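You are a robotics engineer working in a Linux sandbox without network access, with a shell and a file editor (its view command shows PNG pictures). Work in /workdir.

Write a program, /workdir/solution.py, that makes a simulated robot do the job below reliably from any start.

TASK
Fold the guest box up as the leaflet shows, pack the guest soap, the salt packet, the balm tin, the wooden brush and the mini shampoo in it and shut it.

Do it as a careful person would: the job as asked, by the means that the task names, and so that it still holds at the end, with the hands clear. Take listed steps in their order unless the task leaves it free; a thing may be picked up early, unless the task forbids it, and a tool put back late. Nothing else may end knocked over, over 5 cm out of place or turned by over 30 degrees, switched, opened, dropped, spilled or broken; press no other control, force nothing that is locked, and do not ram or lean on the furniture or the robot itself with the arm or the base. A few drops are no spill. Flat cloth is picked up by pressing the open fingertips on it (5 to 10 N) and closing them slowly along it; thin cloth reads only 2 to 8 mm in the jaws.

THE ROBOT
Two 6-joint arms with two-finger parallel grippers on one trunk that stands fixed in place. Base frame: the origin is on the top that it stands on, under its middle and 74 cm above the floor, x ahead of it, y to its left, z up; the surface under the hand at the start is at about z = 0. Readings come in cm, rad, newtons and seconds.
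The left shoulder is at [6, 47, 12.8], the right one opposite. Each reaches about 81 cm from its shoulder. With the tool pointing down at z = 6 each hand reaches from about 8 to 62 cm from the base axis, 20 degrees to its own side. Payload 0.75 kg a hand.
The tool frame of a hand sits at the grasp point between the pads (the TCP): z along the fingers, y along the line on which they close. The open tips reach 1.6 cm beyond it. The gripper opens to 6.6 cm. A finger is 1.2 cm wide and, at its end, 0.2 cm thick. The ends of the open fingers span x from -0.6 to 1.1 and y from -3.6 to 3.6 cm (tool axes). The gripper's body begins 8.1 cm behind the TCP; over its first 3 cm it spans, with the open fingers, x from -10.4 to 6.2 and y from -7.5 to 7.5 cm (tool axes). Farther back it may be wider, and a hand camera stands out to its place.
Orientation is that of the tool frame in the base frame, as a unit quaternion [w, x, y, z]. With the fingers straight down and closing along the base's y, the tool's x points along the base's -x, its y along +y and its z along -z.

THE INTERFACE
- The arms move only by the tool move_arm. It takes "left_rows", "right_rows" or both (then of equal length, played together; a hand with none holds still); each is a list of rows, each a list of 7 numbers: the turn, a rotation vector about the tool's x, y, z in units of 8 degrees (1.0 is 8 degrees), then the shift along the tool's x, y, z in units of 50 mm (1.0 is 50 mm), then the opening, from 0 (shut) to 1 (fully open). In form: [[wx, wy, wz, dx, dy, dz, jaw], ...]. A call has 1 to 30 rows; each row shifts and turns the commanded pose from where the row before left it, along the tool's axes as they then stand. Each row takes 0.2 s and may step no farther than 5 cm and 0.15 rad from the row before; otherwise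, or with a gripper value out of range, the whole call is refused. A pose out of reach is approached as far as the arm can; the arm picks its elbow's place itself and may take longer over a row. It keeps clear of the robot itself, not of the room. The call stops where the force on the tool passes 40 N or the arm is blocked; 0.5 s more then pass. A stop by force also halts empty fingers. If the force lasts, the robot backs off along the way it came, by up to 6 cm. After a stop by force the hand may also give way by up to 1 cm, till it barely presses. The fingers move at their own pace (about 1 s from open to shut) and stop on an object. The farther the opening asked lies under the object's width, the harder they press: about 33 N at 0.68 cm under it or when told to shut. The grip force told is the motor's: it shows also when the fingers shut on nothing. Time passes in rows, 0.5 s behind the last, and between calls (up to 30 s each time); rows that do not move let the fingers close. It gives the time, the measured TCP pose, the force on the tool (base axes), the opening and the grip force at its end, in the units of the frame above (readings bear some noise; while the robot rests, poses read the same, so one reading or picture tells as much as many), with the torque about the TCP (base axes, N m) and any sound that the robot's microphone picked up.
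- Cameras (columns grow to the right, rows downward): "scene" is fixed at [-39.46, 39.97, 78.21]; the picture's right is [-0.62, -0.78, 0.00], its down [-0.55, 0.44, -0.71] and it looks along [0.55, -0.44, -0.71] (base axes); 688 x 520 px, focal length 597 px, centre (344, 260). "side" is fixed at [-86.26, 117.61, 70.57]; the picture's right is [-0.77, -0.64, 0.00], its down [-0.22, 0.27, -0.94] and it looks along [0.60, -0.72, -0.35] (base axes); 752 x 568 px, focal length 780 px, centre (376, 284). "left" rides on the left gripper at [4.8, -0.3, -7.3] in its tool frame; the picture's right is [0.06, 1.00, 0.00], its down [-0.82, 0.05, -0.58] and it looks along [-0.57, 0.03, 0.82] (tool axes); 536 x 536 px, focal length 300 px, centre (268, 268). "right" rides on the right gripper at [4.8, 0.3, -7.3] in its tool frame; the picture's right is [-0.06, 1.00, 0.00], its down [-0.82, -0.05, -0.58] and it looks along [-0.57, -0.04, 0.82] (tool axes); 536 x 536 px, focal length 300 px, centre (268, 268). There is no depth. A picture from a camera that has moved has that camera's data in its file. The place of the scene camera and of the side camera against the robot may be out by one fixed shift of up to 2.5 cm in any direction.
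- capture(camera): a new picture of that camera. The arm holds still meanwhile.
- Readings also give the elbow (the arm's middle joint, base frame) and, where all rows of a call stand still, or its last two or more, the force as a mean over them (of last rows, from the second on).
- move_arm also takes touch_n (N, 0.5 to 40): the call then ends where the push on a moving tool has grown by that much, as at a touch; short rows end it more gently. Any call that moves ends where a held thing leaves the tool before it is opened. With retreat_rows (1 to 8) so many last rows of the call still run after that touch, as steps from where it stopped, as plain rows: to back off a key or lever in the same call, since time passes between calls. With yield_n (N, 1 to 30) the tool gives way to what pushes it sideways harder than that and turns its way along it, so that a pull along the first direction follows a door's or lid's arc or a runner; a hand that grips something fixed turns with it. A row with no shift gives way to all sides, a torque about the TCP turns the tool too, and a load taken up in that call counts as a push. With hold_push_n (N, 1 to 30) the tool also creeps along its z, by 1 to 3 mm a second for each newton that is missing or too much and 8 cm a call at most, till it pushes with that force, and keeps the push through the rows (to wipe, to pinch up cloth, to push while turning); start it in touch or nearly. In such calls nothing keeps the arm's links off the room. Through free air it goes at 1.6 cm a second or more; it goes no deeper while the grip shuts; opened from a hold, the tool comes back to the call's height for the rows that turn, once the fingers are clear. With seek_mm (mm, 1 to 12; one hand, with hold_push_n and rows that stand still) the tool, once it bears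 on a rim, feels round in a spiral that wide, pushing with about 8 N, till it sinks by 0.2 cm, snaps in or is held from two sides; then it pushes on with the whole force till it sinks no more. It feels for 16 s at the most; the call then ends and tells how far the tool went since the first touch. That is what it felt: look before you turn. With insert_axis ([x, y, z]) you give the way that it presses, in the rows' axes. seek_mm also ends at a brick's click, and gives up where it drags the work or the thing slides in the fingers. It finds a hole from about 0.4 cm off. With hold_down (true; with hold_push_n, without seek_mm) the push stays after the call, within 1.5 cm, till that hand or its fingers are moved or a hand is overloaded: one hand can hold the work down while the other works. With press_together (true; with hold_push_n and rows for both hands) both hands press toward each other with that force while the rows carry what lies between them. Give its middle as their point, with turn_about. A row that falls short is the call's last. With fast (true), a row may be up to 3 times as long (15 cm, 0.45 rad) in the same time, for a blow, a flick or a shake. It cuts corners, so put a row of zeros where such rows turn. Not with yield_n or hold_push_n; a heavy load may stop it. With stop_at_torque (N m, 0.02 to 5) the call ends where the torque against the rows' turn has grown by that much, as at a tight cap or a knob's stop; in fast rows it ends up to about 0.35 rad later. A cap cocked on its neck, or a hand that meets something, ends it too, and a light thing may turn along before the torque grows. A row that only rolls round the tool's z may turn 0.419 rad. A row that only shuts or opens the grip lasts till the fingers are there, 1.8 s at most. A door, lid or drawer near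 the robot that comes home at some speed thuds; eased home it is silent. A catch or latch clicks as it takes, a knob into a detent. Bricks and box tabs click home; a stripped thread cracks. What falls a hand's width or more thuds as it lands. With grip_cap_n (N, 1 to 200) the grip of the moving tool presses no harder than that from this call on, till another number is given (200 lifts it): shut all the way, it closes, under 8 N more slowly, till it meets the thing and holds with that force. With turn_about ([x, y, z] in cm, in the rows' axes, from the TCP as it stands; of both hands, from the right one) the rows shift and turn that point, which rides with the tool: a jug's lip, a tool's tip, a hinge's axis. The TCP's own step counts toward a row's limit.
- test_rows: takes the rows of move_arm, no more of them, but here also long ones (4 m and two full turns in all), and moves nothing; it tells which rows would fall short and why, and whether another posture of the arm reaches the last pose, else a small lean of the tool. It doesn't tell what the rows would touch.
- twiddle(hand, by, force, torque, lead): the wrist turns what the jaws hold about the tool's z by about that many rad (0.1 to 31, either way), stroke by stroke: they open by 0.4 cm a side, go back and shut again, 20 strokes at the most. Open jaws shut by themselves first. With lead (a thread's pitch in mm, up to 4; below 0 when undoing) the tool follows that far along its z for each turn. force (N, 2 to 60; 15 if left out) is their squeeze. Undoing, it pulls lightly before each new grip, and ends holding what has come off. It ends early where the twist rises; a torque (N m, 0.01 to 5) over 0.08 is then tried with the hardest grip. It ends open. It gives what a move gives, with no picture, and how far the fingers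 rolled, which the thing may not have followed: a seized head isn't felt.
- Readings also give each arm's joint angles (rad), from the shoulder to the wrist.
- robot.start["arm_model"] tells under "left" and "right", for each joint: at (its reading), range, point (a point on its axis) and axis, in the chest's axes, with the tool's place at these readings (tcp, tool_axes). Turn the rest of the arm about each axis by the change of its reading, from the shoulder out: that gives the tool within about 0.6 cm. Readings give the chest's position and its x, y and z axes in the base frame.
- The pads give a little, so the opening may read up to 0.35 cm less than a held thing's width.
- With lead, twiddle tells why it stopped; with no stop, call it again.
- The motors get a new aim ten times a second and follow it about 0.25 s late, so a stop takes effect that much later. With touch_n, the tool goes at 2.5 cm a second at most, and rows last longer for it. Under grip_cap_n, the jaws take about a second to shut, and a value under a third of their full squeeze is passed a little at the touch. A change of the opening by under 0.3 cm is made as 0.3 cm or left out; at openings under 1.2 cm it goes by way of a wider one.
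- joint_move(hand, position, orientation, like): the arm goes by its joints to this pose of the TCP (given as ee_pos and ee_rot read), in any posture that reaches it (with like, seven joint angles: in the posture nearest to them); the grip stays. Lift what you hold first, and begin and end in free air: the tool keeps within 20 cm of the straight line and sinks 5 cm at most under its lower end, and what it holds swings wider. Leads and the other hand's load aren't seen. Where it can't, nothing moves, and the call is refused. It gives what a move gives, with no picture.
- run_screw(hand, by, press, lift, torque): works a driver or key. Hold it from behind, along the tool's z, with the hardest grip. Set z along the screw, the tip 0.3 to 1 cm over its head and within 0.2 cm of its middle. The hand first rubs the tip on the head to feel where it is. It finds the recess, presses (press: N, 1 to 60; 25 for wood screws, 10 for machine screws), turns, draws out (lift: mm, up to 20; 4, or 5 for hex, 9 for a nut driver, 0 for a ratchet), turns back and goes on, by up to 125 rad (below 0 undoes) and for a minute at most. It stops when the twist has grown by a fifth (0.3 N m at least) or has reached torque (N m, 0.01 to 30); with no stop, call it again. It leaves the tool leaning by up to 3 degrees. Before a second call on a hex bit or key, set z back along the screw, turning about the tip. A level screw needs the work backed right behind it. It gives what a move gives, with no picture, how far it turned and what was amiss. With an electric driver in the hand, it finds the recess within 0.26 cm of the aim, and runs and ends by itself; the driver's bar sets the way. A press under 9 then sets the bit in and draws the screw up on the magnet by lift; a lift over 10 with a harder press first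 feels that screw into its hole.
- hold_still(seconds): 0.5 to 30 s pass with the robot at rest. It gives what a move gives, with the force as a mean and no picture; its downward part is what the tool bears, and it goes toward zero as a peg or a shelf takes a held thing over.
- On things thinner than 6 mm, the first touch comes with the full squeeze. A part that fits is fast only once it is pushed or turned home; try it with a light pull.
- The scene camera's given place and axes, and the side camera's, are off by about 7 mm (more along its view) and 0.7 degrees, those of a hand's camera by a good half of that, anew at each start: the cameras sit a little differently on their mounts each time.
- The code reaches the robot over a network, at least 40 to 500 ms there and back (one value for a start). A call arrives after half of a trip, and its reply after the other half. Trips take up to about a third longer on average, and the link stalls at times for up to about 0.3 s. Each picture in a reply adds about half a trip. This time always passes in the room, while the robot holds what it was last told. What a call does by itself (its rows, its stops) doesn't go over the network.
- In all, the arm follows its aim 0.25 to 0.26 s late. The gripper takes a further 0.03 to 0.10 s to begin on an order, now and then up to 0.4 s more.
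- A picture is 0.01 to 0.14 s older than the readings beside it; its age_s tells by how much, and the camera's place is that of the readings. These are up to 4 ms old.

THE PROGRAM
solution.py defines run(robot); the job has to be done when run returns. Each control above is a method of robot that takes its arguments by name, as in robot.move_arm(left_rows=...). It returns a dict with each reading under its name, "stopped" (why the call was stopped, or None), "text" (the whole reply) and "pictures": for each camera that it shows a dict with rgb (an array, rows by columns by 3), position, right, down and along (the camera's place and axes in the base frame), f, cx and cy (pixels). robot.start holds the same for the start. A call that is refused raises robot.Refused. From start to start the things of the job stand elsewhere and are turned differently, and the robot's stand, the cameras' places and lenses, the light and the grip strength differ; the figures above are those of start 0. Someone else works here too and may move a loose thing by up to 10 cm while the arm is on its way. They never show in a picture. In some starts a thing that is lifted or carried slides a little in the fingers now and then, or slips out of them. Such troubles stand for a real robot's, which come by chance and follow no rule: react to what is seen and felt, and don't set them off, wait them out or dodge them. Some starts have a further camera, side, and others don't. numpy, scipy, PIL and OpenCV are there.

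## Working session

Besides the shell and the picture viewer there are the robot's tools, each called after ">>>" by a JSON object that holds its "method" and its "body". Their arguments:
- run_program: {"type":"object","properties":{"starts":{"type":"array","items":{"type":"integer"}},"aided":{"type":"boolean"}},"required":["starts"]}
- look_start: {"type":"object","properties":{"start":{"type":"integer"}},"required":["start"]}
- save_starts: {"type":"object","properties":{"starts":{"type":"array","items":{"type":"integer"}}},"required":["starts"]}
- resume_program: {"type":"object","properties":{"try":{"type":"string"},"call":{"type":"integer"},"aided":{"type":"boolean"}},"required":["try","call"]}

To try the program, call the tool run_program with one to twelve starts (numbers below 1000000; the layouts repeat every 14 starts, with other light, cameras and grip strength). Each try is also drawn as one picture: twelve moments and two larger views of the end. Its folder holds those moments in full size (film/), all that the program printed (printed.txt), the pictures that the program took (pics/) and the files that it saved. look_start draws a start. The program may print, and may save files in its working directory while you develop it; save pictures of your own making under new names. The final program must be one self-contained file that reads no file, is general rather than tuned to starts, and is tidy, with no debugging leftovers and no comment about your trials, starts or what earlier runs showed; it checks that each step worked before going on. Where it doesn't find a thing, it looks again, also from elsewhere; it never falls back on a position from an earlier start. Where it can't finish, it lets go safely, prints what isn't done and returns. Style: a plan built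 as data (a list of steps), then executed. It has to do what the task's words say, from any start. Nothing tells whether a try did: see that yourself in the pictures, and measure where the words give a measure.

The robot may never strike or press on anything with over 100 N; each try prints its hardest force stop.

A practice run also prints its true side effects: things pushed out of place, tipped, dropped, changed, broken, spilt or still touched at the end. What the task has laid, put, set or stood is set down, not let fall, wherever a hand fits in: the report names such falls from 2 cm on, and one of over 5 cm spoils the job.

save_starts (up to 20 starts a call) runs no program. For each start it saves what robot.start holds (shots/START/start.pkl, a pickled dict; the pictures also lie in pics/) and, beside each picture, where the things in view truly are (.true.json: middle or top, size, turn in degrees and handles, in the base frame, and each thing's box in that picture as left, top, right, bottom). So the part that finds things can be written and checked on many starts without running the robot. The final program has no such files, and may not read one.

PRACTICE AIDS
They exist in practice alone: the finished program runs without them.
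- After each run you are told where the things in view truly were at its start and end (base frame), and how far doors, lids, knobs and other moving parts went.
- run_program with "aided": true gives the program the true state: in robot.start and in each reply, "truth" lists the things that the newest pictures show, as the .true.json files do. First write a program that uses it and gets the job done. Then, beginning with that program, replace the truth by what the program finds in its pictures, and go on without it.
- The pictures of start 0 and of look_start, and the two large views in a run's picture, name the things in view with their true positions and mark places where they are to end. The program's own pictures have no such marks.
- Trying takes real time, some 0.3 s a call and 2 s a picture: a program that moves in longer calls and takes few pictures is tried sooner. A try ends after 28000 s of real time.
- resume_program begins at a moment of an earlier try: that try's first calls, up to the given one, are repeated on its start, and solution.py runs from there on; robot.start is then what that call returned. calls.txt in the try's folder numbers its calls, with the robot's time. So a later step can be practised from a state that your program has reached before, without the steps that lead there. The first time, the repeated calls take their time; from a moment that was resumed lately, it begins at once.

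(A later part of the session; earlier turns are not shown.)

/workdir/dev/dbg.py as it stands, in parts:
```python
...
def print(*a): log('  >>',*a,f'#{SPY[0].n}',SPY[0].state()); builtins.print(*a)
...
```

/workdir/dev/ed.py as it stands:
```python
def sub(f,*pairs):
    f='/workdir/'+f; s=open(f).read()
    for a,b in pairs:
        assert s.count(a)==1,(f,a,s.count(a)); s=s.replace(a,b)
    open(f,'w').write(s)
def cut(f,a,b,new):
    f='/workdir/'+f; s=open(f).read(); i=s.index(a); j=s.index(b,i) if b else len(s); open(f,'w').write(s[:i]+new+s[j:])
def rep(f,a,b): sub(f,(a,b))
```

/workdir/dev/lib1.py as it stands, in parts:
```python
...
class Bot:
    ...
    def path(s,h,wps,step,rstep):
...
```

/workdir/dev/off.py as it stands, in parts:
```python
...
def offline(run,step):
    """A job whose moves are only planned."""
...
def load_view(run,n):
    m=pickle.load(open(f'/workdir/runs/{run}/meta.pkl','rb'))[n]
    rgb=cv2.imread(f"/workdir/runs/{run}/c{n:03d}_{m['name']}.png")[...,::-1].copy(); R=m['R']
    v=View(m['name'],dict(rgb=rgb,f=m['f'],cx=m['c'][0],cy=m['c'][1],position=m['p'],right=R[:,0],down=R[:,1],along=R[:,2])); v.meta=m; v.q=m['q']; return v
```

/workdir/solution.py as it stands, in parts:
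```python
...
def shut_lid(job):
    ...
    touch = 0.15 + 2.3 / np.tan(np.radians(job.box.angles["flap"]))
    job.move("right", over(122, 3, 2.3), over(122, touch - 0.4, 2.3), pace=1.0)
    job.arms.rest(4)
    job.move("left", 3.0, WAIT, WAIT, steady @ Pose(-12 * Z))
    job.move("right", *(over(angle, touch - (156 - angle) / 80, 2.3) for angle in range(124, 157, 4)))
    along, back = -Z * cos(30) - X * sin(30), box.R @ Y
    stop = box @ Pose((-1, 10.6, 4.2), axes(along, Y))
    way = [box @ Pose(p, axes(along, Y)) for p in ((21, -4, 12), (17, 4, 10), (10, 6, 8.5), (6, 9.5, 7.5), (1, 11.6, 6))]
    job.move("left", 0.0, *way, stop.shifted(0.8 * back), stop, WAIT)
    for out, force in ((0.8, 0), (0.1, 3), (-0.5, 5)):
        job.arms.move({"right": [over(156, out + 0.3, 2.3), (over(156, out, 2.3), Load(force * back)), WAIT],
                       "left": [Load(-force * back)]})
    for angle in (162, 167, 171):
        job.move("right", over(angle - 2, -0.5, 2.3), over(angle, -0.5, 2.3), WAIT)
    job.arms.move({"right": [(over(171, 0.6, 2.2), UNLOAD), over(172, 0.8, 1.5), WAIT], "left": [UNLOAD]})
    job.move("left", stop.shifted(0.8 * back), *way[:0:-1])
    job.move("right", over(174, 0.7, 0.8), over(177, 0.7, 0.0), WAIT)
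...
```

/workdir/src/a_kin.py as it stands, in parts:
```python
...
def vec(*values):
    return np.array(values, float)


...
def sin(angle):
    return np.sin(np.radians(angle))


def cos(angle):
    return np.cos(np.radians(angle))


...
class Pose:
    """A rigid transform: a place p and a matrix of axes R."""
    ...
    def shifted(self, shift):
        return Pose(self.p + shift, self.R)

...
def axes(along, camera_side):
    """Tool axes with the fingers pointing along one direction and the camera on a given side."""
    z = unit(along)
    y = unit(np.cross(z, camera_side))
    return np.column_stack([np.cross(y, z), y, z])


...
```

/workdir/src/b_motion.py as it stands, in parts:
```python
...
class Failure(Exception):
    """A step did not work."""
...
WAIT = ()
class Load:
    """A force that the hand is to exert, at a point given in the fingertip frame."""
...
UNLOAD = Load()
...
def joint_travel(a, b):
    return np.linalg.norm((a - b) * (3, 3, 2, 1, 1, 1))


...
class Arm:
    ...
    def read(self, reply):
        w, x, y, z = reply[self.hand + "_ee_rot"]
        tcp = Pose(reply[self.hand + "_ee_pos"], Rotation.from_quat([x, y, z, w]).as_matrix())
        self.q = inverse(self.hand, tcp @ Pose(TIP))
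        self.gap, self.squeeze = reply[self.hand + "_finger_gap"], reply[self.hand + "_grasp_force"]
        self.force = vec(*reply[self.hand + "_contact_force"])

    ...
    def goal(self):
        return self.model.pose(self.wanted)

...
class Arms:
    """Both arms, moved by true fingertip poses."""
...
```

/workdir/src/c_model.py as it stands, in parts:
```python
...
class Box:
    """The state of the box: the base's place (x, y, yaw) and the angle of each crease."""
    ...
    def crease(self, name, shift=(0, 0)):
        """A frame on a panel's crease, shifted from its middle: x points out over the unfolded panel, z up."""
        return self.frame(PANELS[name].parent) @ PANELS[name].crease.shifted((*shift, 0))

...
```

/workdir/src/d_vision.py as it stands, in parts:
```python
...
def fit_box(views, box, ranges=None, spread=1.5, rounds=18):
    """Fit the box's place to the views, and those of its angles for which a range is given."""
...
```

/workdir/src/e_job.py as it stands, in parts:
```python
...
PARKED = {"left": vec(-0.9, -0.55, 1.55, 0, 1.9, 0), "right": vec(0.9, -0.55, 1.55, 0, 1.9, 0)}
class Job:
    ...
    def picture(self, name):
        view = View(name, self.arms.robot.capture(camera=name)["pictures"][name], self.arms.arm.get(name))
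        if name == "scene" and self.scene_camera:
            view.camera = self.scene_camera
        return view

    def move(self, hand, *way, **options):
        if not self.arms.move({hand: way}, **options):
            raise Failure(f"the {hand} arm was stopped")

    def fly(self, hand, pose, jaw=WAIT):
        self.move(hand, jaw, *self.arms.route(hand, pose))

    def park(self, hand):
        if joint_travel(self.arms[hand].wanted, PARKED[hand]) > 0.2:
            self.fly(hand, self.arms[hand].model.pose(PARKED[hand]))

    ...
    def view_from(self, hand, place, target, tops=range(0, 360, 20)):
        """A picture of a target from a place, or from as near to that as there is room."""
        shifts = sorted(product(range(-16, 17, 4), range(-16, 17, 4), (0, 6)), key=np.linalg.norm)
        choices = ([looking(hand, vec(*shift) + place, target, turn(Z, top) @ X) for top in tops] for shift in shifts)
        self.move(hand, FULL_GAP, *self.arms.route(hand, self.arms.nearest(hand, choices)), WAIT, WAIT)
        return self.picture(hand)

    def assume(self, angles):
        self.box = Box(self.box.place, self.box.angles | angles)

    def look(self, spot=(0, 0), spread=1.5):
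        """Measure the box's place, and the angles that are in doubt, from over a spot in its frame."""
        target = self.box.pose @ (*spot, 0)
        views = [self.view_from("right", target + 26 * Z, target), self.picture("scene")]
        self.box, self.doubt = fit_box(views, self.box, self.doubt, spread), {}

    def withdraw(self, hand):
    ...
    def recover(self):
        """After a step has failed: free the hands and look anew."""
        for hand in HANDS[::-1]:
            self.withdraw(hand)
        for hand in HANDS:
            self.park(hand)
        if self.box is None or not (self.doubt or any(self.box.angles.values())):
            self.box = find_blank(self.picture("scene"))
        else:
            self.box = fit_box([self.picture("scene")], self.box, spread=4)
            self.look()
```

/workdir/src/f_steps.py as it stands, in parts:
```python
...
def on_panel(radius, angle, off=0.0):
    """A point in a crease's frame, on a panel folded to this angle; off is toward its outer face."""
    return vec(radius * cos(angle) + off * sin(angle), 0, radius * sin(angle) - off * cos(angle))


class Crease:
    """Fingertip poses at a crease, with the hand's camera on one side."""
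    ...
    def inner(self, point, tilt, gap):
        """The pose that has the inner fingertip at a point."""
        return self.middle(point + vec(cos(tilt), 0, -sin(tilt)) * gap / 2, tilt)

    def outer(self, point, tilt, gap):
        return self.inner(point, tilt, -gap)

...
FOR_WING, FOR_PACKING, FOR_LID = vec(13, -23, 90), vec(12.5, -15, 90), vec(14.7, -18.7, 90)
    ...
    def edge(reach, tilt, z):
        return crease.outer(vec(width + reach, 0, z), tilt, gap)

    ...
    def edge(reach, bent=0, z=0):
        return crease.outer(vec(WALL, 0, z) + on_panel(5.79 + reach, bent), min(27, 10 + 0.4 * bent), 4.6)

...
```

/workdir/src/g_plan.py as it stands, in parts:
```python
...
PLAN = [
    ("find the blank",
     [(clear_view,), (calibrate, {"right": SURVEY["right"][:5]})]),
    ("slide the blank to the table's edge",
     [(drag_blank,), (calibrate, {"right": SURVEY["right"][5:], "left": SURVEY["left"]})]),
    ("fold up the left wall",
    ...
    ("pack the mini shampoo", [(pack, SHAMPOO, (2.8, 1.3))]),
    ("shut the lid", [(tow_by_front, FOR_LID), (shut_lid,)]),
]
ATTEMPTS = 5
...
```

```bash
cd /workdir && cat > src/f_steps3.py <<'E'
# ---------------------------------------------------------------- shutting

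class Lid:
    """Poses for the open right hand at the lid's edge. Angles are the lid's against the table: 180 is shut."""

    gap = 6.5

    def __init__(self, box):
        self.crease = Crease(box.crease("back", (-1, 0)), 1)
        self.angle = box.angles["back"] + box.angles["lid"]
        self.tucked = self.angle > 168

    def under(self, angle, back=None, play=0.0):
        """The outer finger lies against the lid's printed face."""
        tilt = min(157 - angle, 50)
        back = back or min(angle * 0.8 if angle < 50 else angle - 10, 90)
        tip = on_panel(5.33, back) + on_panel(17.44, angle, 0.15 + play) - on_panel(2.2, max(angle, 90 - tilt))
        return self.crease.outer(tip, tilt, self.gap)

    def over(self, angle, out, down=2.3):
        """The outer finger lies on the lid; the inner one is out beyond its edge and down along the flap."""
        slope = angle + np.degrees(np.arcsin((down + 0.2) / self.gap))
        return self.crease.inner(5.33 * Z + on_panel(17.29 + out, angle, -down), 180 - slope, self.gap)


def swing_lid(job):
    """Swing the lid over till its flap hangs above the front wall. The left hand steadies the box."""
    lid = Lid(job.box)
    steady = job.box.pose @ Pose((3.0, -8.82, 3.2), axes(-Z * cos(40) - X * sin(40), X))
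    touch = 0.15 + 2.3 / np.tan(np.radians(job.box.angles["flap"]))
    job.doubt |= {"back": (0, 93), "lid": (0, 95)}
    if lid.tucked:
        return
    if lid.angle > 121:
        job.fly("right", lid.over(lid.angle - 25, 3), lid.gap)
        job.move("right", lid.over(lid.angle - 10, 2), lid.over(min(lid.angle, 156), 1.5))
    else:
        approach = [lid.crease.outer(vec(x, 0, z), tilt, lid.gap) for x, z, tilt in ((27.5, 9, 20), (27.5, 2, 40), (24.5, -1, 50))]
        if lid.angle > 12:
            first = lid.under(lid.angle, job.box.angles["back"], 0.9)
            approach = [first @ Pose(-7 * Z), first]
        job.fly("right", approach[0], lid.gap)
        job.fly("left", steady.shifted(7 * Z), 4.0)
        job.move("left", steady, 0.0, WAIT, WAIT)
        job.move("right", *approach[1:], *map(lid.under, np.arange(120, lid.angle - 1, -5)[::-1]))
        job.move("right", lid.over(122, 3), lid.over(122, touch - 0.4), pace=1.0)
        job.arms.rest(4)
        job.move("left", 3.0, WAIT, WAIT, steady @ Pose(-12 * Z))
    angles = np.linspace(np.clip(lid.angle, 124, 156), 156, 9)
    job.move("right", *(lid.over(angle, touch - (156 - angle) / 80) for angle in angles))


def tuck_flap(job):
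    """Bend the flap in behind the front wall and lower the lid. The left hand backs the box."""
    lid, box = Lid(job.box), job.box.pose
    if lid.tucked:
        job.fly("right", lid.over(165, 0.7, 0.0), lid.gap)
        return
    back, R = box.R @ Y, axes(-Z * cos(30) - X * sin(30), Y)
    stop = box @ Pose((-1, 10.6, 4.2), R)
    way = [box @ Pose(p, R) for p in ((21, -4, 12), (17, 4, 10), (10, 6, 8.5), (6, 9.5, 7.5), (1, 11.6, 6))]
    job.move("left", 0.0, *way, stop.shifted(0.8 * back), stop, WAIT)
    for out, force in ((0.8, 0), (0.1, 3), (-0.5, 5)):
        job.arms.move({"right": [lid.over(156, out + 0.3), (lid.over(156, out), Load(force * back)), WAIT],
                       "left": [Load(-force * back)]})
    for angle in (162, 167, 171):
        job.move("right", lid.over(angle - 2, -0.5), lid.over(angle, -0.5), WAIT)
    job.arms.move({"right": [(lid.over(171, 0.6, 2.2), UNLOAD), lid.over(172, 0.8, 1.5), WAIT], "left": [UNLOAD]})
    job.move("left", stop.shifted(0.8 * back), *way[:0:-1])
    job.move("right", lid.over(174, 0.7, 0.8))


def press_lid(job):
    lid = Lid(job.box)
    for angle, down in ((177, 0.0), (181, -0.4), (182, -0.6)):
        job.move("right", lid.over(angle - 1, 0.7, down + 0.2), lid.over(angle, 0.7, down), WAIT)
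    job.arms.rest(8)
    job.move("right", job.arms["right"].goal.shifted(12 * Z))
    job.park("left")
    job.assume({"back": 90, "lid": 90, "flap": 88})
    job.look()
    if Lid(job.box).angle < 174:
        raise Failure("the lid does not stay shut")


E
python3 - <<'E'
import sys; sys.path.insert(0,'dev')
from ed import *
rep('src/f_steps3.py','''    job.move("left", 0.0, *way, stop''','''    if job.parked("left"):
        job.fly("left", way[0])
    job.move("left", 0.0, *way, stop''')
rep('src/e_job.py','''    def park(self, hand):
        if joint_travel(self.arms[hand].wanted, PARKED[hand]) > 0.2:
''','''    def parked(self, hand):
        return joint_travel(self.arms[hand].wanted, PARKED[hand]) < 0.2

    def park(self, hand):
        if not self.parked(hand):
''')
rep('src/e_job.py','''        target = self.box.pose @ (*spot, 0)
        views = [self.view_from("right", target + 26 * Z, target), self.picture("scene")]
''','''        target = self.box.pose @ (*spot, 0)
        height = max(26, self.box.crease("flap").p[2] + 16)
        views = [self.view_from("right", target + height * Z, target), self.picture("scene")]
''')
rep('src/e_job.py','''self.box = fit_box([self.picture("scene")], self.box, spread=4)''','''self.box = fit_box([self.picture("scene")], self.box, self.doubt, spread=4)''')
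rep('src/g_plan.py','''    ("shut the lid", [(tow_by_front, FOR_LID), (shut_lid,)]),
''','''    ("tow the box to where the lid can swing", [(tow_by_front, FOR_LID)]),
    ("shut the lid", [(swing_lid,), (tuck_flap,), (press_lid,)]),
    ("press the front wall home and draw back", [(press_front,), (Job.park, "right")]),
''')
E
cat > tmp/x.py <<'E'
_tuck=tuck_flap; _swing=swing_lid; HIT=[]
_rest=Arms.rest
def kind(job): return int(abs(job.arms.robot.start['left_ee_pos'][0])*100+0.5)%4
def swing_lid(job):
    def rest(s,t):
        _rest(s,t)
        if kind(job)==1 and not HIT: HIT.append(1); raise Failure('INJECTED at 122')
    Arms.rest=rest
    try: _swing(job)
    finally: Arms.rest=_rest
    if kind(job)==2 and not HIT: HIT.append(1); raise Failure('INJECTED at 156')
PLAN[-2][1][0]=(swing_lid,)
E
dev/mk -x tmp/x.py; cat > tmp/t.py <<'E'
exec(open('/workdir/dev/off.py').read())
SHOW=0
for back,lid in ((0,0),(30,8),(52,15),(55,38),(75,40),(88,45),(89,65),(90,82)):
    job=offline('111_start28',35); job.look=lambda *a:None; job.assume({'back':back,'lid':lid}); print(back,lid)
    try:
        swing_lid(job); tuck_flap(job); press_lid(job)
    except Failure as e: print('  F',e)
for s in (28,32,34,36,38,39):
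    M=pickle.load(open(f'/workdir/runs/111_start{s}/meta.pkl','rb')); a,b=sorted(M)[-2:]
    V=[load_view(f'111_start{s}',n) for n in (a,b)]; B=fit_box(V,Box(*M[a]['box']),{"back": (0, 93), "lid": (0, 95)}); print(s,round(B.angles['back'],1),round(B.angles['lid'],1),end=' | ')
E
python3 tmp/t.py
```

```text
0 0
   left 29 to [  3.91 -19.41   4.2 ] clear -0.1 joint margin 0.36
   left 9 to [10.77 -1.51 10.  ] clear -0.1 joint margin 0.36
30 8
   left 29 to [  3.91 -19.41   4.2 ] clear -0.1 joint margin 0.36
   left 9 to [10.77 -1.51 10.  ] clear -0.1 joint margin 0.36
52 15
   left 29 to [  3.91 -19.41   4.2 ] clear -0.1 joint margin 0.36
   left 9 to [10.77 -1.51 10.  ] clear -0.1 joint margin 0.36
55 38
   left 29 to [  3.91 -19.41   4.2 ] clear -0.1 joint margin 0.36
   left 9 to [10.77 -1.51 10.  ] clear -0.1 joint margin 0.36
75 40
   left 29 to [  3.91 -19.41   4.2 ] clear -0.1 joint margin 0.36
   left 9 to [10.77 -1.51 10.  ] clear -0.1 joint margin 0.36
88 45
   left 16 to [  3.91 -19.41   4.2 ] clear -0.1 joint margin 0.36
   left 9 to [10.77 -1.51 10.  ] clear -0.1 joint margin 0.36
89 65
   left 16 to [  3.91 -19.41   4.2 ] clear -0.1 joint margin 0.36
   left 9 to [10.77 -1.51 10.  ] clear -0.1 joint margin 0.36
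90 82
28 87.0 95.0 | 32 86.1 95.0 | 34 82.8 95.0 | 36 83.4 95.0 | 38 83.1 95.0 | 39 82.8 95.0 | 
```

```bash
cd /workdir && python3 - <<'E'
import sys; sys.path.insert(0,'dev')
from ed import *
rep('src/f_steps3.py','''    job.doubt |= {"back": (0, 93), "lid": (0, 95)}
''','''    job.doubt |= LID_RANGES
''')
rep('src/f_steps3.py','''class Lid:''','''LID_RANGES = {"back": (0, 93), "lid": (0, 95)}


class Lid:''')
rep('src/f_steps3.py','''    job.look()
    if Lid(job.box).angle < 174:
''','''    del job.doubt["back"]
    job.look()
    if Lid(job.box).angle < 174:
        job.doubt |= LID_RANGES
''')
E
dev/mk -x tmp/x.py
```

```text
(no output)
```

>>> {"method": "run_program", "body": {"starts": [30,33,35,37,40,41,42,43,46,50,52,53], "aided": true}}

```text
start 30: the program ran to its end; ended at 1601 s after 622 calls; force stops 0; side effects: none; picture: runs/114_start30/film.png
truly, at the start (base frame, cm): guest box middle [10.4, -22.3, 0.2], turned 37.0 degrees; guest soap middle [36.4, -50.9, 1.1], turned 17.0 degrees; guest box inside top [10.3, -22.1, 0.3], turned 37.0 degrees; salt packet middle [29.4, 38.0, 1.1], turned -19.0 degrees; balm tin middle [21.6, -50.4, 1.0], turned 171.0 degrees; wooden brush middle [8.1, 33.4, 1.1], turned -156.0 degrees; mini shampoo middle [7.3, 18.4, 1.1], turned -63.0 degrees; guest box leaflet middle [40.2, 0.6, 13.3], turned -94.0 degrees; guest box right side middle [20.2, -14.9, 0.2], turned to 0.0 degrees (shut 90.0, open 0.0); guest box right back ear middle [13.2, -5.5, 0.2], turned to 0.0 degrees (shut 90.0, open 0.0); guest box inner wall middle [21.1, -36.5, 0.2], turned to -0.0 degrees (shut 90.0, open 0.0); guest box wall top middle [19.3, -34.1, 0.2], turned to -0.0 degrees (shut 90.0, open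 0.0); bath salts jar middle [55.0, -54.0, 5.5], turned -90.0 degrees; guest box right front ear middle [27.3, -24.3, 0.2], turned to -0.0 degrees (shut 90.0, open 0.0); guest box right lid wing middle [5.3, 3.3, 0.2], turned to 0.0 degrees (shut 90.0, open 0.0); guest box front wall middle [17.5, -31.7, 0.2], turned to -0.0 degrees (shut 90.0, open 0.0)
truly, at the end (base frame, cm): guest box middle [15.7, -18.3, 0.2], turned 89.0 degrees; guest soap middle [18.8, -22.6, 1.4], turned 90.0 degrees; guest box inside top [15.5, -18.3, 0.3], turned 89.0 degrees; salt packet middle [19.7, -14.5, 1.4], turned -91.0 degrees; balm tin middle [12.5, -23.8, 1.3], turned -119.0 degrees; wooden brush middle [10.2, -17.1, 1.4], turned 90.0 degrees; mini shampoo middle [14.0, -16.8, 1.4], turned -87.0 degrees; guest box left lid wing middle [15.2, -27.4, 3.2], turned to 92.7 degrees (shut 90.0, open 0.0); guest box left side middle [15.5, -28.0, 2.8], turned to 89.5 degrees (shut 90.0, open 0.0); guest box lid middle [15.0, -18.3, 5.3], turned to 93.2 degrees (shut 90.0, open 0.0); guest box wall top middle [24.5, -18.4, 5.5], turned to 90.7 degrees (shut 90.0, open 0.0); guest box left back ear middle [6.7, -24.9, 2.8], turned to 89.5 degrees (shut 90.0, open 0.0); guest box lid flap middle [23.7, -18.4, 3.0], turned to 86.5 degrees (shut 90.0, open 0.0); guest box inner wall middle [24.1, -18.4, 2.8], turned to 88.5 degrees (shut 90.0, open 0.0); guest box front wall middle [24.9, -18.4, 2.8], turned to 89.5 degrees (shut 90.0, open 0.0); guest box back wall middle [6.4, -18.2, 2.8], turned to 87.7 degrees (shut 90.0, open 0.0)
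truly, parts that move: guest box right side turns from 90 (shut) to 0 (open) degrees: 0 at the start, 0 to 149.9 on the way, 89.5 at the end; guest box right back ear turns from 90 (shut) to 0 (open) degrees: 0 at the start, -33.8 to 152.2 on the way, 89.5 at the end; guest box inner wall turns from 90 (shut) to 0 (open) degrees: -0 at the start, -0.1 to 110.3 on the way, 88.5 at the end; guest box wall top turns from 90 (shut) to 0 (open) degrees: -0 at the start, -0.2 to 90.7 on the way, 90.7 at the end; guest box right front ear turns from 90 (shut) to 0 (open) degrees: -0 at the start, -33.4 to 150.3 on the way, 89.6 at the end; guest box right lid wing turns from 90 (shut) to 0 (open) degrees: 0 at the start, 0 to 160.2 on the way, 93.1 at the end; guest box front wall turns from 90 (shut) to 0 (open) degrees: -0 at the start, -0 to 90.6 on the way, 89.5 at the end; guest box left side turns from 90 (shut) to 0 (open) degrees: 0 at the start, 0 to 146.8 on the way, 89.5 at the end
roll the front wall over the ears and lock it: the right hand missed the card
pack the wooden brush: the left hand meets nothing
pack the wooden brush: the wooden brush does not stay in its place
pack the wooden brush: the wooden brush does not stay in its place

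start 33: the program ran to its end; ended at 1624 s after 587 calls; force stops 0; side effects: none; picture: runs/114_start33/film.png
truly, at the start (base frame, cm): guest box middle [6.8, -19.9, 0.2], turned 14.0 degrees; guest soap middle [27.7, -55.0, 1.1], turned 61.0 degrees; guest box inside top [6.7, -19.7, 0.3], turned 14.0 degrees; salt packet middle [14.6, 19.5, 1.1], turned -40.0 degrees; balm tin middle [19.8, -44.6, 1.0], turned 18.0 degrees; wooden brush middle [37.0, 6.2, 1.1], turned 43.0 degrees; mini shampoo middle [31.3, 27.0, 1.1], turned -160.0 degrees; pocket tissue pack middle [54.0, 37.0, 5.3], turned -98.0 degrees; guest box leaflet middle [48.5, -20.8, 13.3], turned -88.0 degrees; guest box right front ear middle [21.6, -28.3, 0.2], turned to -0.0 degrees (shut 90.0, open 0.0); bath salts jar middle [55.0, -54.0, 5.5], turned -90.0 degrees; guest box inner wall middle [11.1, -37.1, 0.2], turned to -0.0 degrees (shut 90.0, open 0.0); guest box wall top middle [10.4, -34.3, 0.2], turned to -0.0 degrees (shut 90.0, open 0.0); guest box front wall middle [9.7, -31.4, 0.2], turned to -0.0 degrees (shut 90.0, open 0.0); guest box right side middle [18.7, -16.9, 0.2], turned to 0.0 degrees (shut 90.0, open 0.0); bubble bath bottle middle [56.0, -64.0, 11.5], turned -104.0 degrees
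truly, at the end (base frame, cm): guest box middle [15.7, -18.7, 0.2], turned 87.0 degrees; guest soap middle [18.8, -23.0, 1.4], turned 87.0 degrees; guest box inside top [15.6, -18.7, 0.3], turned 87.0 degrees; salt packet middle [19.7, -14.6, 1.4], turned -92.0 degrees; balm tin middle [12.2, -24.4, 1.3], turned 87.0 degrees; wooden brush middle [9.7, -17.2, 1.4], turned 90.0 degrees; mini shampoo middle [14.4, -15.2, 1.4], turned 89.0 degrees; guest box left lid wing middle [14.9, -27.7, 3.2], turned to 93.1 degrees (shut 90.0, open 0.0); guest box lid middle [15.0, -18.6, 5.3], turned to 93.3 degrees (shut 90.0, open 0.0); guest box left side middle [15.3, -28.3, 2.8], turned to 89.6 degrees (shut 90.0, open 0.0); guest box wall top middle [24.6, -19.1, 5.5], turned to 90.5 degrees (shut 90.0, open 0.0); guest box left front ear middle [24.3, -25.8, 2.8], turned to 89.6 degrees (shut 90.0, open 0.0); guest box left back ear middle [6.6, -25.0, 2.8], turned to 89.5 degrees (shut 90.0, open 0.0); guest box lid flap middle [23.8, -19.0, 2.9], turned to 86.5 degrees (shut 90.0, open 0.0); guest box inner wall middle [24.2, -19.1, 2.8], turned to 88.7 degrees (shut 90.0, open 0.0); guest box front wall middle [24.9, -19.1, 2.8], turned to 89.5 degrees (shut 90.0, open 0.0)
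truly, parts that move: guest box right front ear turns from 90 (shut) to 0 (open) degrees: -0 at the start, -32.8 to 149.8 on the way, 89.6 at the end; guest box inner wall turns from 90 (shut) to 0 (open) degrees: -0 at the start, -1.2 to 108.6 on the way, 88.7 at the end; guest box wall top turns from 90 (shut) to 0 (open) degrees: -0 at the start, -1 to 90.5 on the way, 90.5 at the end; guest box front wall turns from 90 (shut) to 0 (open) degrees: -0 at the start, -0 to 90.6 on the way, 89.5 at the end; guest box right side turns from 90 (shut) to 0 (open) degrees: 0 at the start, 0 to 149.7 on the way, 89.6 at the end; guest box left front ear turns from 90 (shut) to 0 (open) degrees: -0 at the start, -29.1 to 150.1 on the way, 89.6 at the end; guest box left side turns from 90 (shut) to 0 (open) degrees: 0 at the start, 0 to 148.6 on the way, 89.6 at the end; guest box back wall turns from 90 (shut) to 0 (open) degrees: -0 at the start, -2.5 to 90.5 on the way, 87.7 at the end
roll the front wall over the ears and lock it: the right hand missed the card
roll the front wall over the ears and lock it: the right hand missed the card
roll the front wall over the ears and lock it: the right hand missed the card
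shut the lid: INJECTED at 156

start 35: the program ran to its end; ended at 1291 s after 498 calls; force stops 1, the hardest at 40 N; side effects: none; picture: runs/114_start35/film.png
truly, at the start (base frame, cm): guest box middle [7.2, -19.6, 0.2], turned 5.0 degrees; guest soap middle [43.3, -38.6, 1.1], turned 79.0 degrees; guest box inside top [7.2, -19.4, 0.3], turned 5.0 degrees; salt packet middle [24.2, 30.7, 1.1], turned 14.0 degrees; balm tin middle [28.7, -36.0, 1.0], turned 167.0 degrees; wooden brush middle [1.7, 25.2, 1.1], turned -95.0 degrees; mini shampoo middle [15.8, 29.6, 1.1], turned 83.0 degrees; guest box leaflet middle [46.2, -1.3, 13.3], turned -82.0 degrees; guest box right back ear middle [18.4, -6.8, 0.2], turned to 0.0 degrees (shut 90.0, open 0.0); guest box right lid wing middle [16.3, 4.8, 0.2], turned to 0.0 degrees (shut 90.0, open 0.0); guest box right side middle [19.5, -18.5, 0.2], turned to 0.0 degrees (shut 90.0, open 0.0); bath salts jar middle [55.0, -54.0, 5.5], turned -90.0 degrees; guest box back wall middle [6.1, -7.8, 0.2], turned to -0.0 degrees (shut 90.0, open 0.0); guest box lid middle [5.1, 3.4, 0.2], turned to 0.0 degrees (shut 90.0, open 0.0); bubble bath bottle middle [56.0, -64.0, 11.5], turned -104.0 degrees; guest box lid flap middle [4.1, 14.2, 0.2], turned to 0.0 degrees (shut 90.0, open 0.0)
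truly, at the end (base frame, cm): guest box middle [15.5, -18.9, 0.2], turned 90.0 degrees; guest soap middle [18.5, -23.0, 1.4], turned -90.0 degrees; guest box inside top [15.4, -18.9, 0.3], turned 90.0 degrees; salt packet middle [19.3, -14.8, 1.4], turned -90.0 degrees; balm tin middle [12.3, -24.5, 1.3], turned -136.0 degrees; wooden brush middle [9.5, -17.8, 1.4], turned -86.0 degrees; mini shampoo middle [14.1, -15.2, 1.4], turned 91.0 degrees; guest box left lid wing middle [15.1, -28.0, 3.3], turned to 92.4 degrees (shut 90.0, open 0.0); guest box left side middle [15.5, -28.6, 2.8], turned to 89.4 degrees (shut 90.0, open 0.0); guest box lid middle [14.8, -18.9, 5.4], turned to 92.8 degrees (shut 90.0, open 0.0); guest box wall top middle [24.4, -19.0, 5.5], turned to 88.9 degrees (shut 90.0, open 0.0); guest box left front ear middle [24.3, -25.7, 2.8], turned to 89.6 degrees (shut 90.0, open 0.0); guest box lid flap middle [23.5, -19.0, 3.1], turned to 86.9 degrees (shut 90.0, open 0.0); guest box left back ear middle [6.6, -25.6, 2.8], turned to 89.5 degrees (shut 90.0, open 0.0); guest box inner wall middle [24.0, -19.0, 2.9], turned to 90.3 degrees (shut 90.0, open 0.0); guest box front wall middle [24.7, -19.0, 2.8], turned to 89.5 degrees (shut 90.0, open 0.0)
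truly, parts that move: guest box right back ear turns from 90 (shut) to 0 (open) degrees: 0 at the start, -30 to 152.8 on the way, 89.6 at the end; guest box right lid wing turns from 90 (shut) to 0 (open) degrees: 0 at the start, 0 to 159.7 on the way, 94 at the end; guest box right side turns from 90 (shut) to 0 (open) degrees: 0 at the start, 0 to 148.9 on the way, 89.4 at the end; guest box back wall turns from 90 (shut) to 0 (open) degrees: -0 at the start, -2.9 to 90.5 on the way, 90.1 at the end; guest box lid turns from 90 (shut) to 0 (open) degrees: 0 at the start, -2.4 to 93 on the way, 92.8 at the end; guest box lid flap turns from 90 (shut) to 0 (open) degrees: 0 at the start, 0 to 130.1 on the way, 86.9 at the end; guest box right front ear turns from 90 (shut) to 0 (open) degrees: -0 at the start, -29.6 to 150.7 on the way, 89.6 at the end; guest box inner wall turns from 90 (shut) to 0 (open) degrees: -0 at the start, -0.1 to 110.7 on the way, 90.3 at the end
stand both side walls up: the right arm was stopped
fold the ears in: the right hand missed the card

start 37: the program ran to its end; ended at 1324 s after 447 calls; force stops 0; side effects: none; picture: runs/114_start37/film.png
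truly, at the start (base frame, cm): guest box middle [8.6, -19.5, 0.2], turned 7.0 degrees; guest soap middle [45.6, -41.9, 1.1], turned 110.0 degrees; guest box inside top [8.5, -19.3, 0.3], turned 7.0 degrees; salt packet middle [35.2, 16.9, 1.1], turned -168.0 degrees; balm tin middle [28.5, -47.0, 1.0], turned 154.0 degrees; wooden brush middle [3.5, 31.1, 1.1], turned 7.0 degrees; mini shampoo middle [25.4, 15.0, 1.1], turned 78.0 degrees; guest box leaflet middle [43.6, -11.8, 13.3], turned -84.0 degrees; guest box right back ear middle [19.4, -6.4, 0.2], turned to 0.0 degrees (shut 90.0, open 0.0); guest box right lid wing middle [17.0, 5.2, 0.2], turned to 0.0 degrees (shut 90.0, open 0.0); bath salts jar middle [55.0, -54.0, 5.5], turned -90.0 degrees; guest box right side middle [20.8, -18.0, 0.2], turned to 0.0 degrees (shut 90.0, open 0.0); bubble bath bottle middle [56.0, -64.0, 11.5], turned -104.0 degrees; guest box back wall middle [7.1, -7.7, 0.2], turned to -0.0 degrees (shut 90.0, open 0.0); guest box lid middle [5.8, 3.5, 0.2], turned to 0.0 degrees (shut 90.0, open 0.0); guest box right front ear middle [22.2, -29.7, 0.2], turned to -0.0 degrees (shut 90.0, open 0.0)
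truly, at the end (base frame, cm): guest box middle [15.1, -18.6, 0.2], turned 89.0 degrees; guest soap middle [18.0, -22.4, 1.4], turned -91.0 degrees; guest box inside top [14.9, -18.6, 0.3], turned 89.0 degrees; salt packet middle [18.9, -14.5, 1.4], turned 90.0 degrees; balm tin middle [11.7, -24.0, 1.3], turned -115.0 degrees; wooden brush middle [8.7, -17.9, 1.4], turned -90.0 degrees; mini shampoo middle [13.2, -15.3, 1.4], turned 91.0 degrees; guest box left lid wing middle [14.5, -27.7, 3.3], turned to 92.5 degrees (shut 90.0, open 0.0); guest box lid middle [14.4, -18.6, 5.4], turned to 92.9 degrees (shut 90.0, open 0.0); guest box left side middle [14.9, -28.3, 2.8], turned to 89.4 degrees (shut 90.0, open 0.0); guest box wall top middle [23.9, -18.7, 5.5], turned to 89.7 degrees (shut 90.0, open 0.0); guest box left front ear middle [23.8, -25.5, 2.8], turned to 89.6 degrees (shut 90.0, open 0.0); guest box lid flap middle [23.1, -18.7, 3.1], turned to 86.9 degrees (shut 90.0, open 0.0); guest box left back ear middle [6.1, -25.2, 2.8], turned to 90.1 degrees (shut 90.0, open 0.0); guest box inner wall middle [23.5, -18.7, 2.8], turned to 89.5 degrees (shut 90.0, open 0.0); guest box front wall middle [24.2, -18.8, 2.8], turned to 89.5 degrees (shut 90.0, open 0.0)
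truly, parts that move: guest box right back ear turns from 90 (shut) to 0 (open) degrees: 0 at the start, -26.2 to 154 on the way, 90 at the end; guest box right lid wing turns from 90 (shut) to 0 (open) degrees: 0 at the start, 0 to 159.6 on the way, 93.7 at the end; guest box right side turns from 90 (shut) to 0 (open) degrees: 0 at the start, 0 to 147.3 on the way, 90.3 at the end; guest box back wall turns from 90 (shut) to 0 (open) degrees: -0 at the start, -1.8 to 90.5 on the way, 87.7 at the end; guest box lid turns from 90 (shut) to 0 (open) degrees: 0 at the start, -2.8 to 92.9 on the way, 92.9 at the end; guest box right front ear turns from 90 (shut) to 0 (open) degrees: -0 at the start, -25.9 to 152.2 on the way, 89.6 at the end; guest box inner wall turns from 90 (shut) to 0 (open) degrees: -0 at the start, -0 to 110.6 on the way, 89.5 at the end; guest box wall top turns from 90 (shut) to 0 (open) degrees: -0 at the start, -0.1 to 89.7 on the way, 89.7 at the end
shut the lid: INJECTED at 156

start 40: the program ran to its end; ended at 1318 s after 462 calls; force stops 0; side effects: tissues tipped; tissues was pushed out of place; picture: runs/114_start40/film.png
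truly, at the start (base frame, cm): guest box middle [4.4, -18.3, 0.2], turned 7.0 degrees; guest soap middle [16.9, -59.0, 1.1], turned 53.0 degrees; guest box inside top [4.3, -18.1, 0.3], turned 7.0 degrees; salt packet middle [52.0, 22.9, 1.1], turned -16.0 degrees; balm tin middle [31.6, -42.5, 1.0], turned -71.0 degrees; wooden brush middle [8.0, 21.6, 1.1], turned -8.0 degrees; mini shampoo middle [20.2, 26.7, 1.1], turned -1.0 degrees; pocket tissue pack middle [49.0, 37.0, 5.3], turned -98.0 degrees; guest box right front ear middle [18.0, -28.5, 0.2], turned to -0.0 degrees (shut 90.0, open 0.0); guest box inner wall middle [6.5, -35.9, 0.2], turned to -0.0 degrees (shut 90.0, open 0.0); guest box wall top middle [6.2, -33.0, 0.2], turned to -0.0 degrees (shut 90.0, open 0.0); bath salts jar middle [50.0, -54.0, 5.5], turned -90.0 degrees; guest box right side middle [16.6, -16.8, 0.2], turned to 0.0 degrees (shut 90.0, open 0.0); guest box front wall middle [5.8, -30.0, 0.2], turned to -0.0 degrees (shut 90.0, open 0.0); guest box leaflet middle [43.2, -8.6, 13.3], turned -90.0 degrees; colour catcher box middle [51.0, 83.0, 7.5], turned -100.0 degrees
truly, at the end (base frame, cm): guest box middle [16.5, -18.2, 0.2], turned 90.0 degrees; guest soap middle [19.7, -22.0, 1.4], turned 90.0 degrees; guest box inside top [16.3, -18.2, 0.3], turned 90.0 degrees; salt packet middle [20.2, -14.3, 1.4], turned -90.0 degrees; balm tin middle [12.9, -23.6, 1.3], turned -12.0 degrees; wooden brush middle [10.2, -17.0, 1.4], turned 91.0 degrees; mini shampoo middle [14.9, -16.2, 1.4], turned -90.0 degrees; guest box left lid wing middle [16.2, -27.3, 3.6], turned to 93.4 degrees (shut 90.0, open 0.0); guest box lid middle [15.8, -18.2, 5.7], turned to 90.9 degrees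 (shut 90.0, open 0.0); guest box left side middle [16.5, -27.9, 2.8], turned to 89.2 degrees (shut 90.0, open 0.0); guest box wall top middle [25.4, -18.3, 5.5], turned to 88.5 degrees (shut 90.0, open 0.0); guest box left front ear middle [25.3, -25.0, 2.8], turned to 89.6 degrees (shut 90.0, open 0.0); guest box left back ear middle [7.7, -25.0, 2.8], turned to 89.4 degrees (shut 90.0, open 0.0); guest box lid flap middle [24.5, -18.3, 3.7], turned to 88.6 degrees (shut 90.0, open 0.0); guest box inner wall middle [25.0, -18.3, 2.9], turned to 90.8 degrees (shut 90.0, open 0.0); guest box front wall middle [25.7, -18.3, 2.8], turned to 89.5 degrees (shut 90.0, open 0.0)
truly, parts that move: guest box right front ear turns from 90 (shut) to 0 (open) degrees: -0 at the start, -24.5 to 151.5 on the way, 89.6 at the end; guest box inner wall turns from 90 (shut) to 0 (open) degrees: -0 at the start, -0 to 112.4 on the way, 90.8 at the end; guest box wall top turns from 90 (shut) to 0 (open) degrees: -0 at the start, -0.1 to 89.1 on the way, 88.5 at the end; guest box right side turns from 90 (shut) to 0 (open) degrees: 0 at the start, 0 to 146.9 on the way, 89.2 at the end; guest box front wall turns from 90 (shut) to 0 (open) degrees: -0 at the start, -0 to 90.6 on the way, 89.5 at the end; guest box back wall turns from 90 (shut) to 0 (open) degrees: -0 at the start, -2.8 to 90.5 on the way, 87.5 at the end; guest box left side turns from 90 (shut) to 0 (open) degrees: 0 at the start, 0 to 148.9 on the way, 89.2 at the end; guest box right back ear turns from 90 (shut) to 0 (open) degrees: 0 at the start, -24.8 to 152.6 on the way, 89.6 at the end

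start 41: the program ran to its end; ended at 1214 s after 440 calls; force stops 1, the hardest at 40 N; side effects: none; picture: runs/114_start41/film.png
truly, at the start (base frame, cm): guest box middle [11.5, -15.9, 0.2], turned -5.0 degrees; guest soap middle [26.2, -47.3, 1.1], turned 149.0 degrees; guest box inside top [11.5, -15.8, 0.3], turned -5.0 degrees; salt packet middle [38.6, 24.6, 1.1], turned -53.0 degrees; balm tin middle [35.8, -53.8, 1.0], turned 41.0 degrees; wooden brush middle [6.3, 22.9, 1.1], turned 28.0 degrees; mini shampoo middle [20.1, 26.9, 1.1], turned 29.0 degrees; guest box leaflet middle [40.8, -14.0, 13.3], turned -88.0 degrees; guest box right lid wing middle [25.0, 6.4, 0.2], turned to 0.0 degrees (shut 90.0, open 0.0); guest box right back ear middle [24.9, -5.4, 0.2], turned to 0.0 degrees (shut 90.0, open 0.0); guest box right front ear middle [22.6, -28.8, 0.2], turned to -0.0 degrees (shut 90.0, open 0.0); guest box lid middle [13.7, 7.1, 0.2], turned to 0.0 degrees (shut 90.0, open 0.0); bath salts jar middle [55.0, -54.0, 5.5], turned -90.0 degrees; guest box back wall middle [12.6, -4.2, 0.2], turned to -0.0 degrees (shut 90.0, open 0.0); guest box lid flap middle [14.7, 17.9, 0.2], turned to 0.0 degrees (shut 90.0, open 0.0); guest box right side middle [23.7, -17.1, 0.2], turned to 0.0 degrees (shut 90.0, open 0.0)
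truly, at the end (base frame, cm): guest box middle [15.6, -18.5, 0.2], turned 89.0 degrees; guest soap middle [18.8, -22.2, 1.4], turned -90.0 degrees; guest box inside top [15.4, -18.5, 0.3], turned 89.0 degrees; salt packet middle [19.4, -14.3, 1.4], turned -91.0 degrees; balm tin middle [12.3, -23.9, 1.3], turned 141.0 degrees; wooden brush middle [9.4, -17.2, 1.4], turned 91.0 degrees; mini shampoo middle [14.0, -16.7, 1.4], turned -90.0 degrees; guest box left lid wing middle [15.1, -27.6, 3.7], turned to 92.5 degrees (shut 90.0, open 0.0); guest box lid middle [14.9, -18.5, 5.7], turned to 90.6 degrees (shut 90.0, open 0.0); guest box left side middle [15.4, -28.2, 2.8], turned to 89.5 degrees (shut 90.0, open 0.0); guest box wall top middle [24.4, -18.7, 5.5], turned to 84.7 degrees (shut 90.0, open 0.0); guest box left front ear middle [24.3, -25.4, 2.8], turned to 89.6 degrees (shut 90.0, open 0.0); guest box lid flap middle [23.6, -18.7, 3.8], turned to 88.8 degrees (shut 90.0, open 0.0); guest box inner wall middle [24.1, -18.7, 2.9], turned to 94.5 degrees (shut 90.0, open 0.0); guest box front wall middle [24.8, -18.7, 2.8], turned to 89.5 degrees (shut 90.0, open 0.0); guest box back wall middle [6.3, -18.3, 2.8], turned to 87.5 degrees (shut 90.0, open 0.0)
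truly, parts that move: guest box right lid wing turns from 90 (shut) to 0 (open) degrees: 0 at the start, 0 to 160.8 on the way, 92.9 at the end; guest box right back ear turns from 90 (shut) to 0 (open) degrees: 0 at the start, -28.1 to 153.2 on the way, 89.4 at the end; guest box right front ear turns from 90 (shut) to 0 (open) degrees: -0 at the start, -27.9 to 152.2 on the way, 89.6 at the end; guest box lid turns from 90 (shut) to 0 (open) degrees: 0 at the start, -2.8 to 90.9 on the way, 90.6 at the end; guest box back wall turns from 90 (shut) to 0 (open) degrees: -0 at the start, -1.9 to 90.5 on the way, 87.5 at the end; guest box lid flap turns from 90 (shut) to 0 (open) degrees: 0 at the start, 0 to 134.2 on the way, 88.8 at the end; guest box right side turns from 90 (shut) to 0 (open) degrees: 0 at the start, 0 to 148.4 on the way, 89.3 at the end; guest box inner wall turns from 90 (shut) to 0 (open) degrees: -0 at the start, -0 to 110.5 on the way, 94.5 at the end
stand both side walls up: the right arm was stopped

start 42: the program ran to its end; ended at 1493 s after 518 calls; force stops 5, the hardest at 49 N; side effects: guest box lid is still touched; guest box flap is still touched; picture: runs/114_start42/film.png
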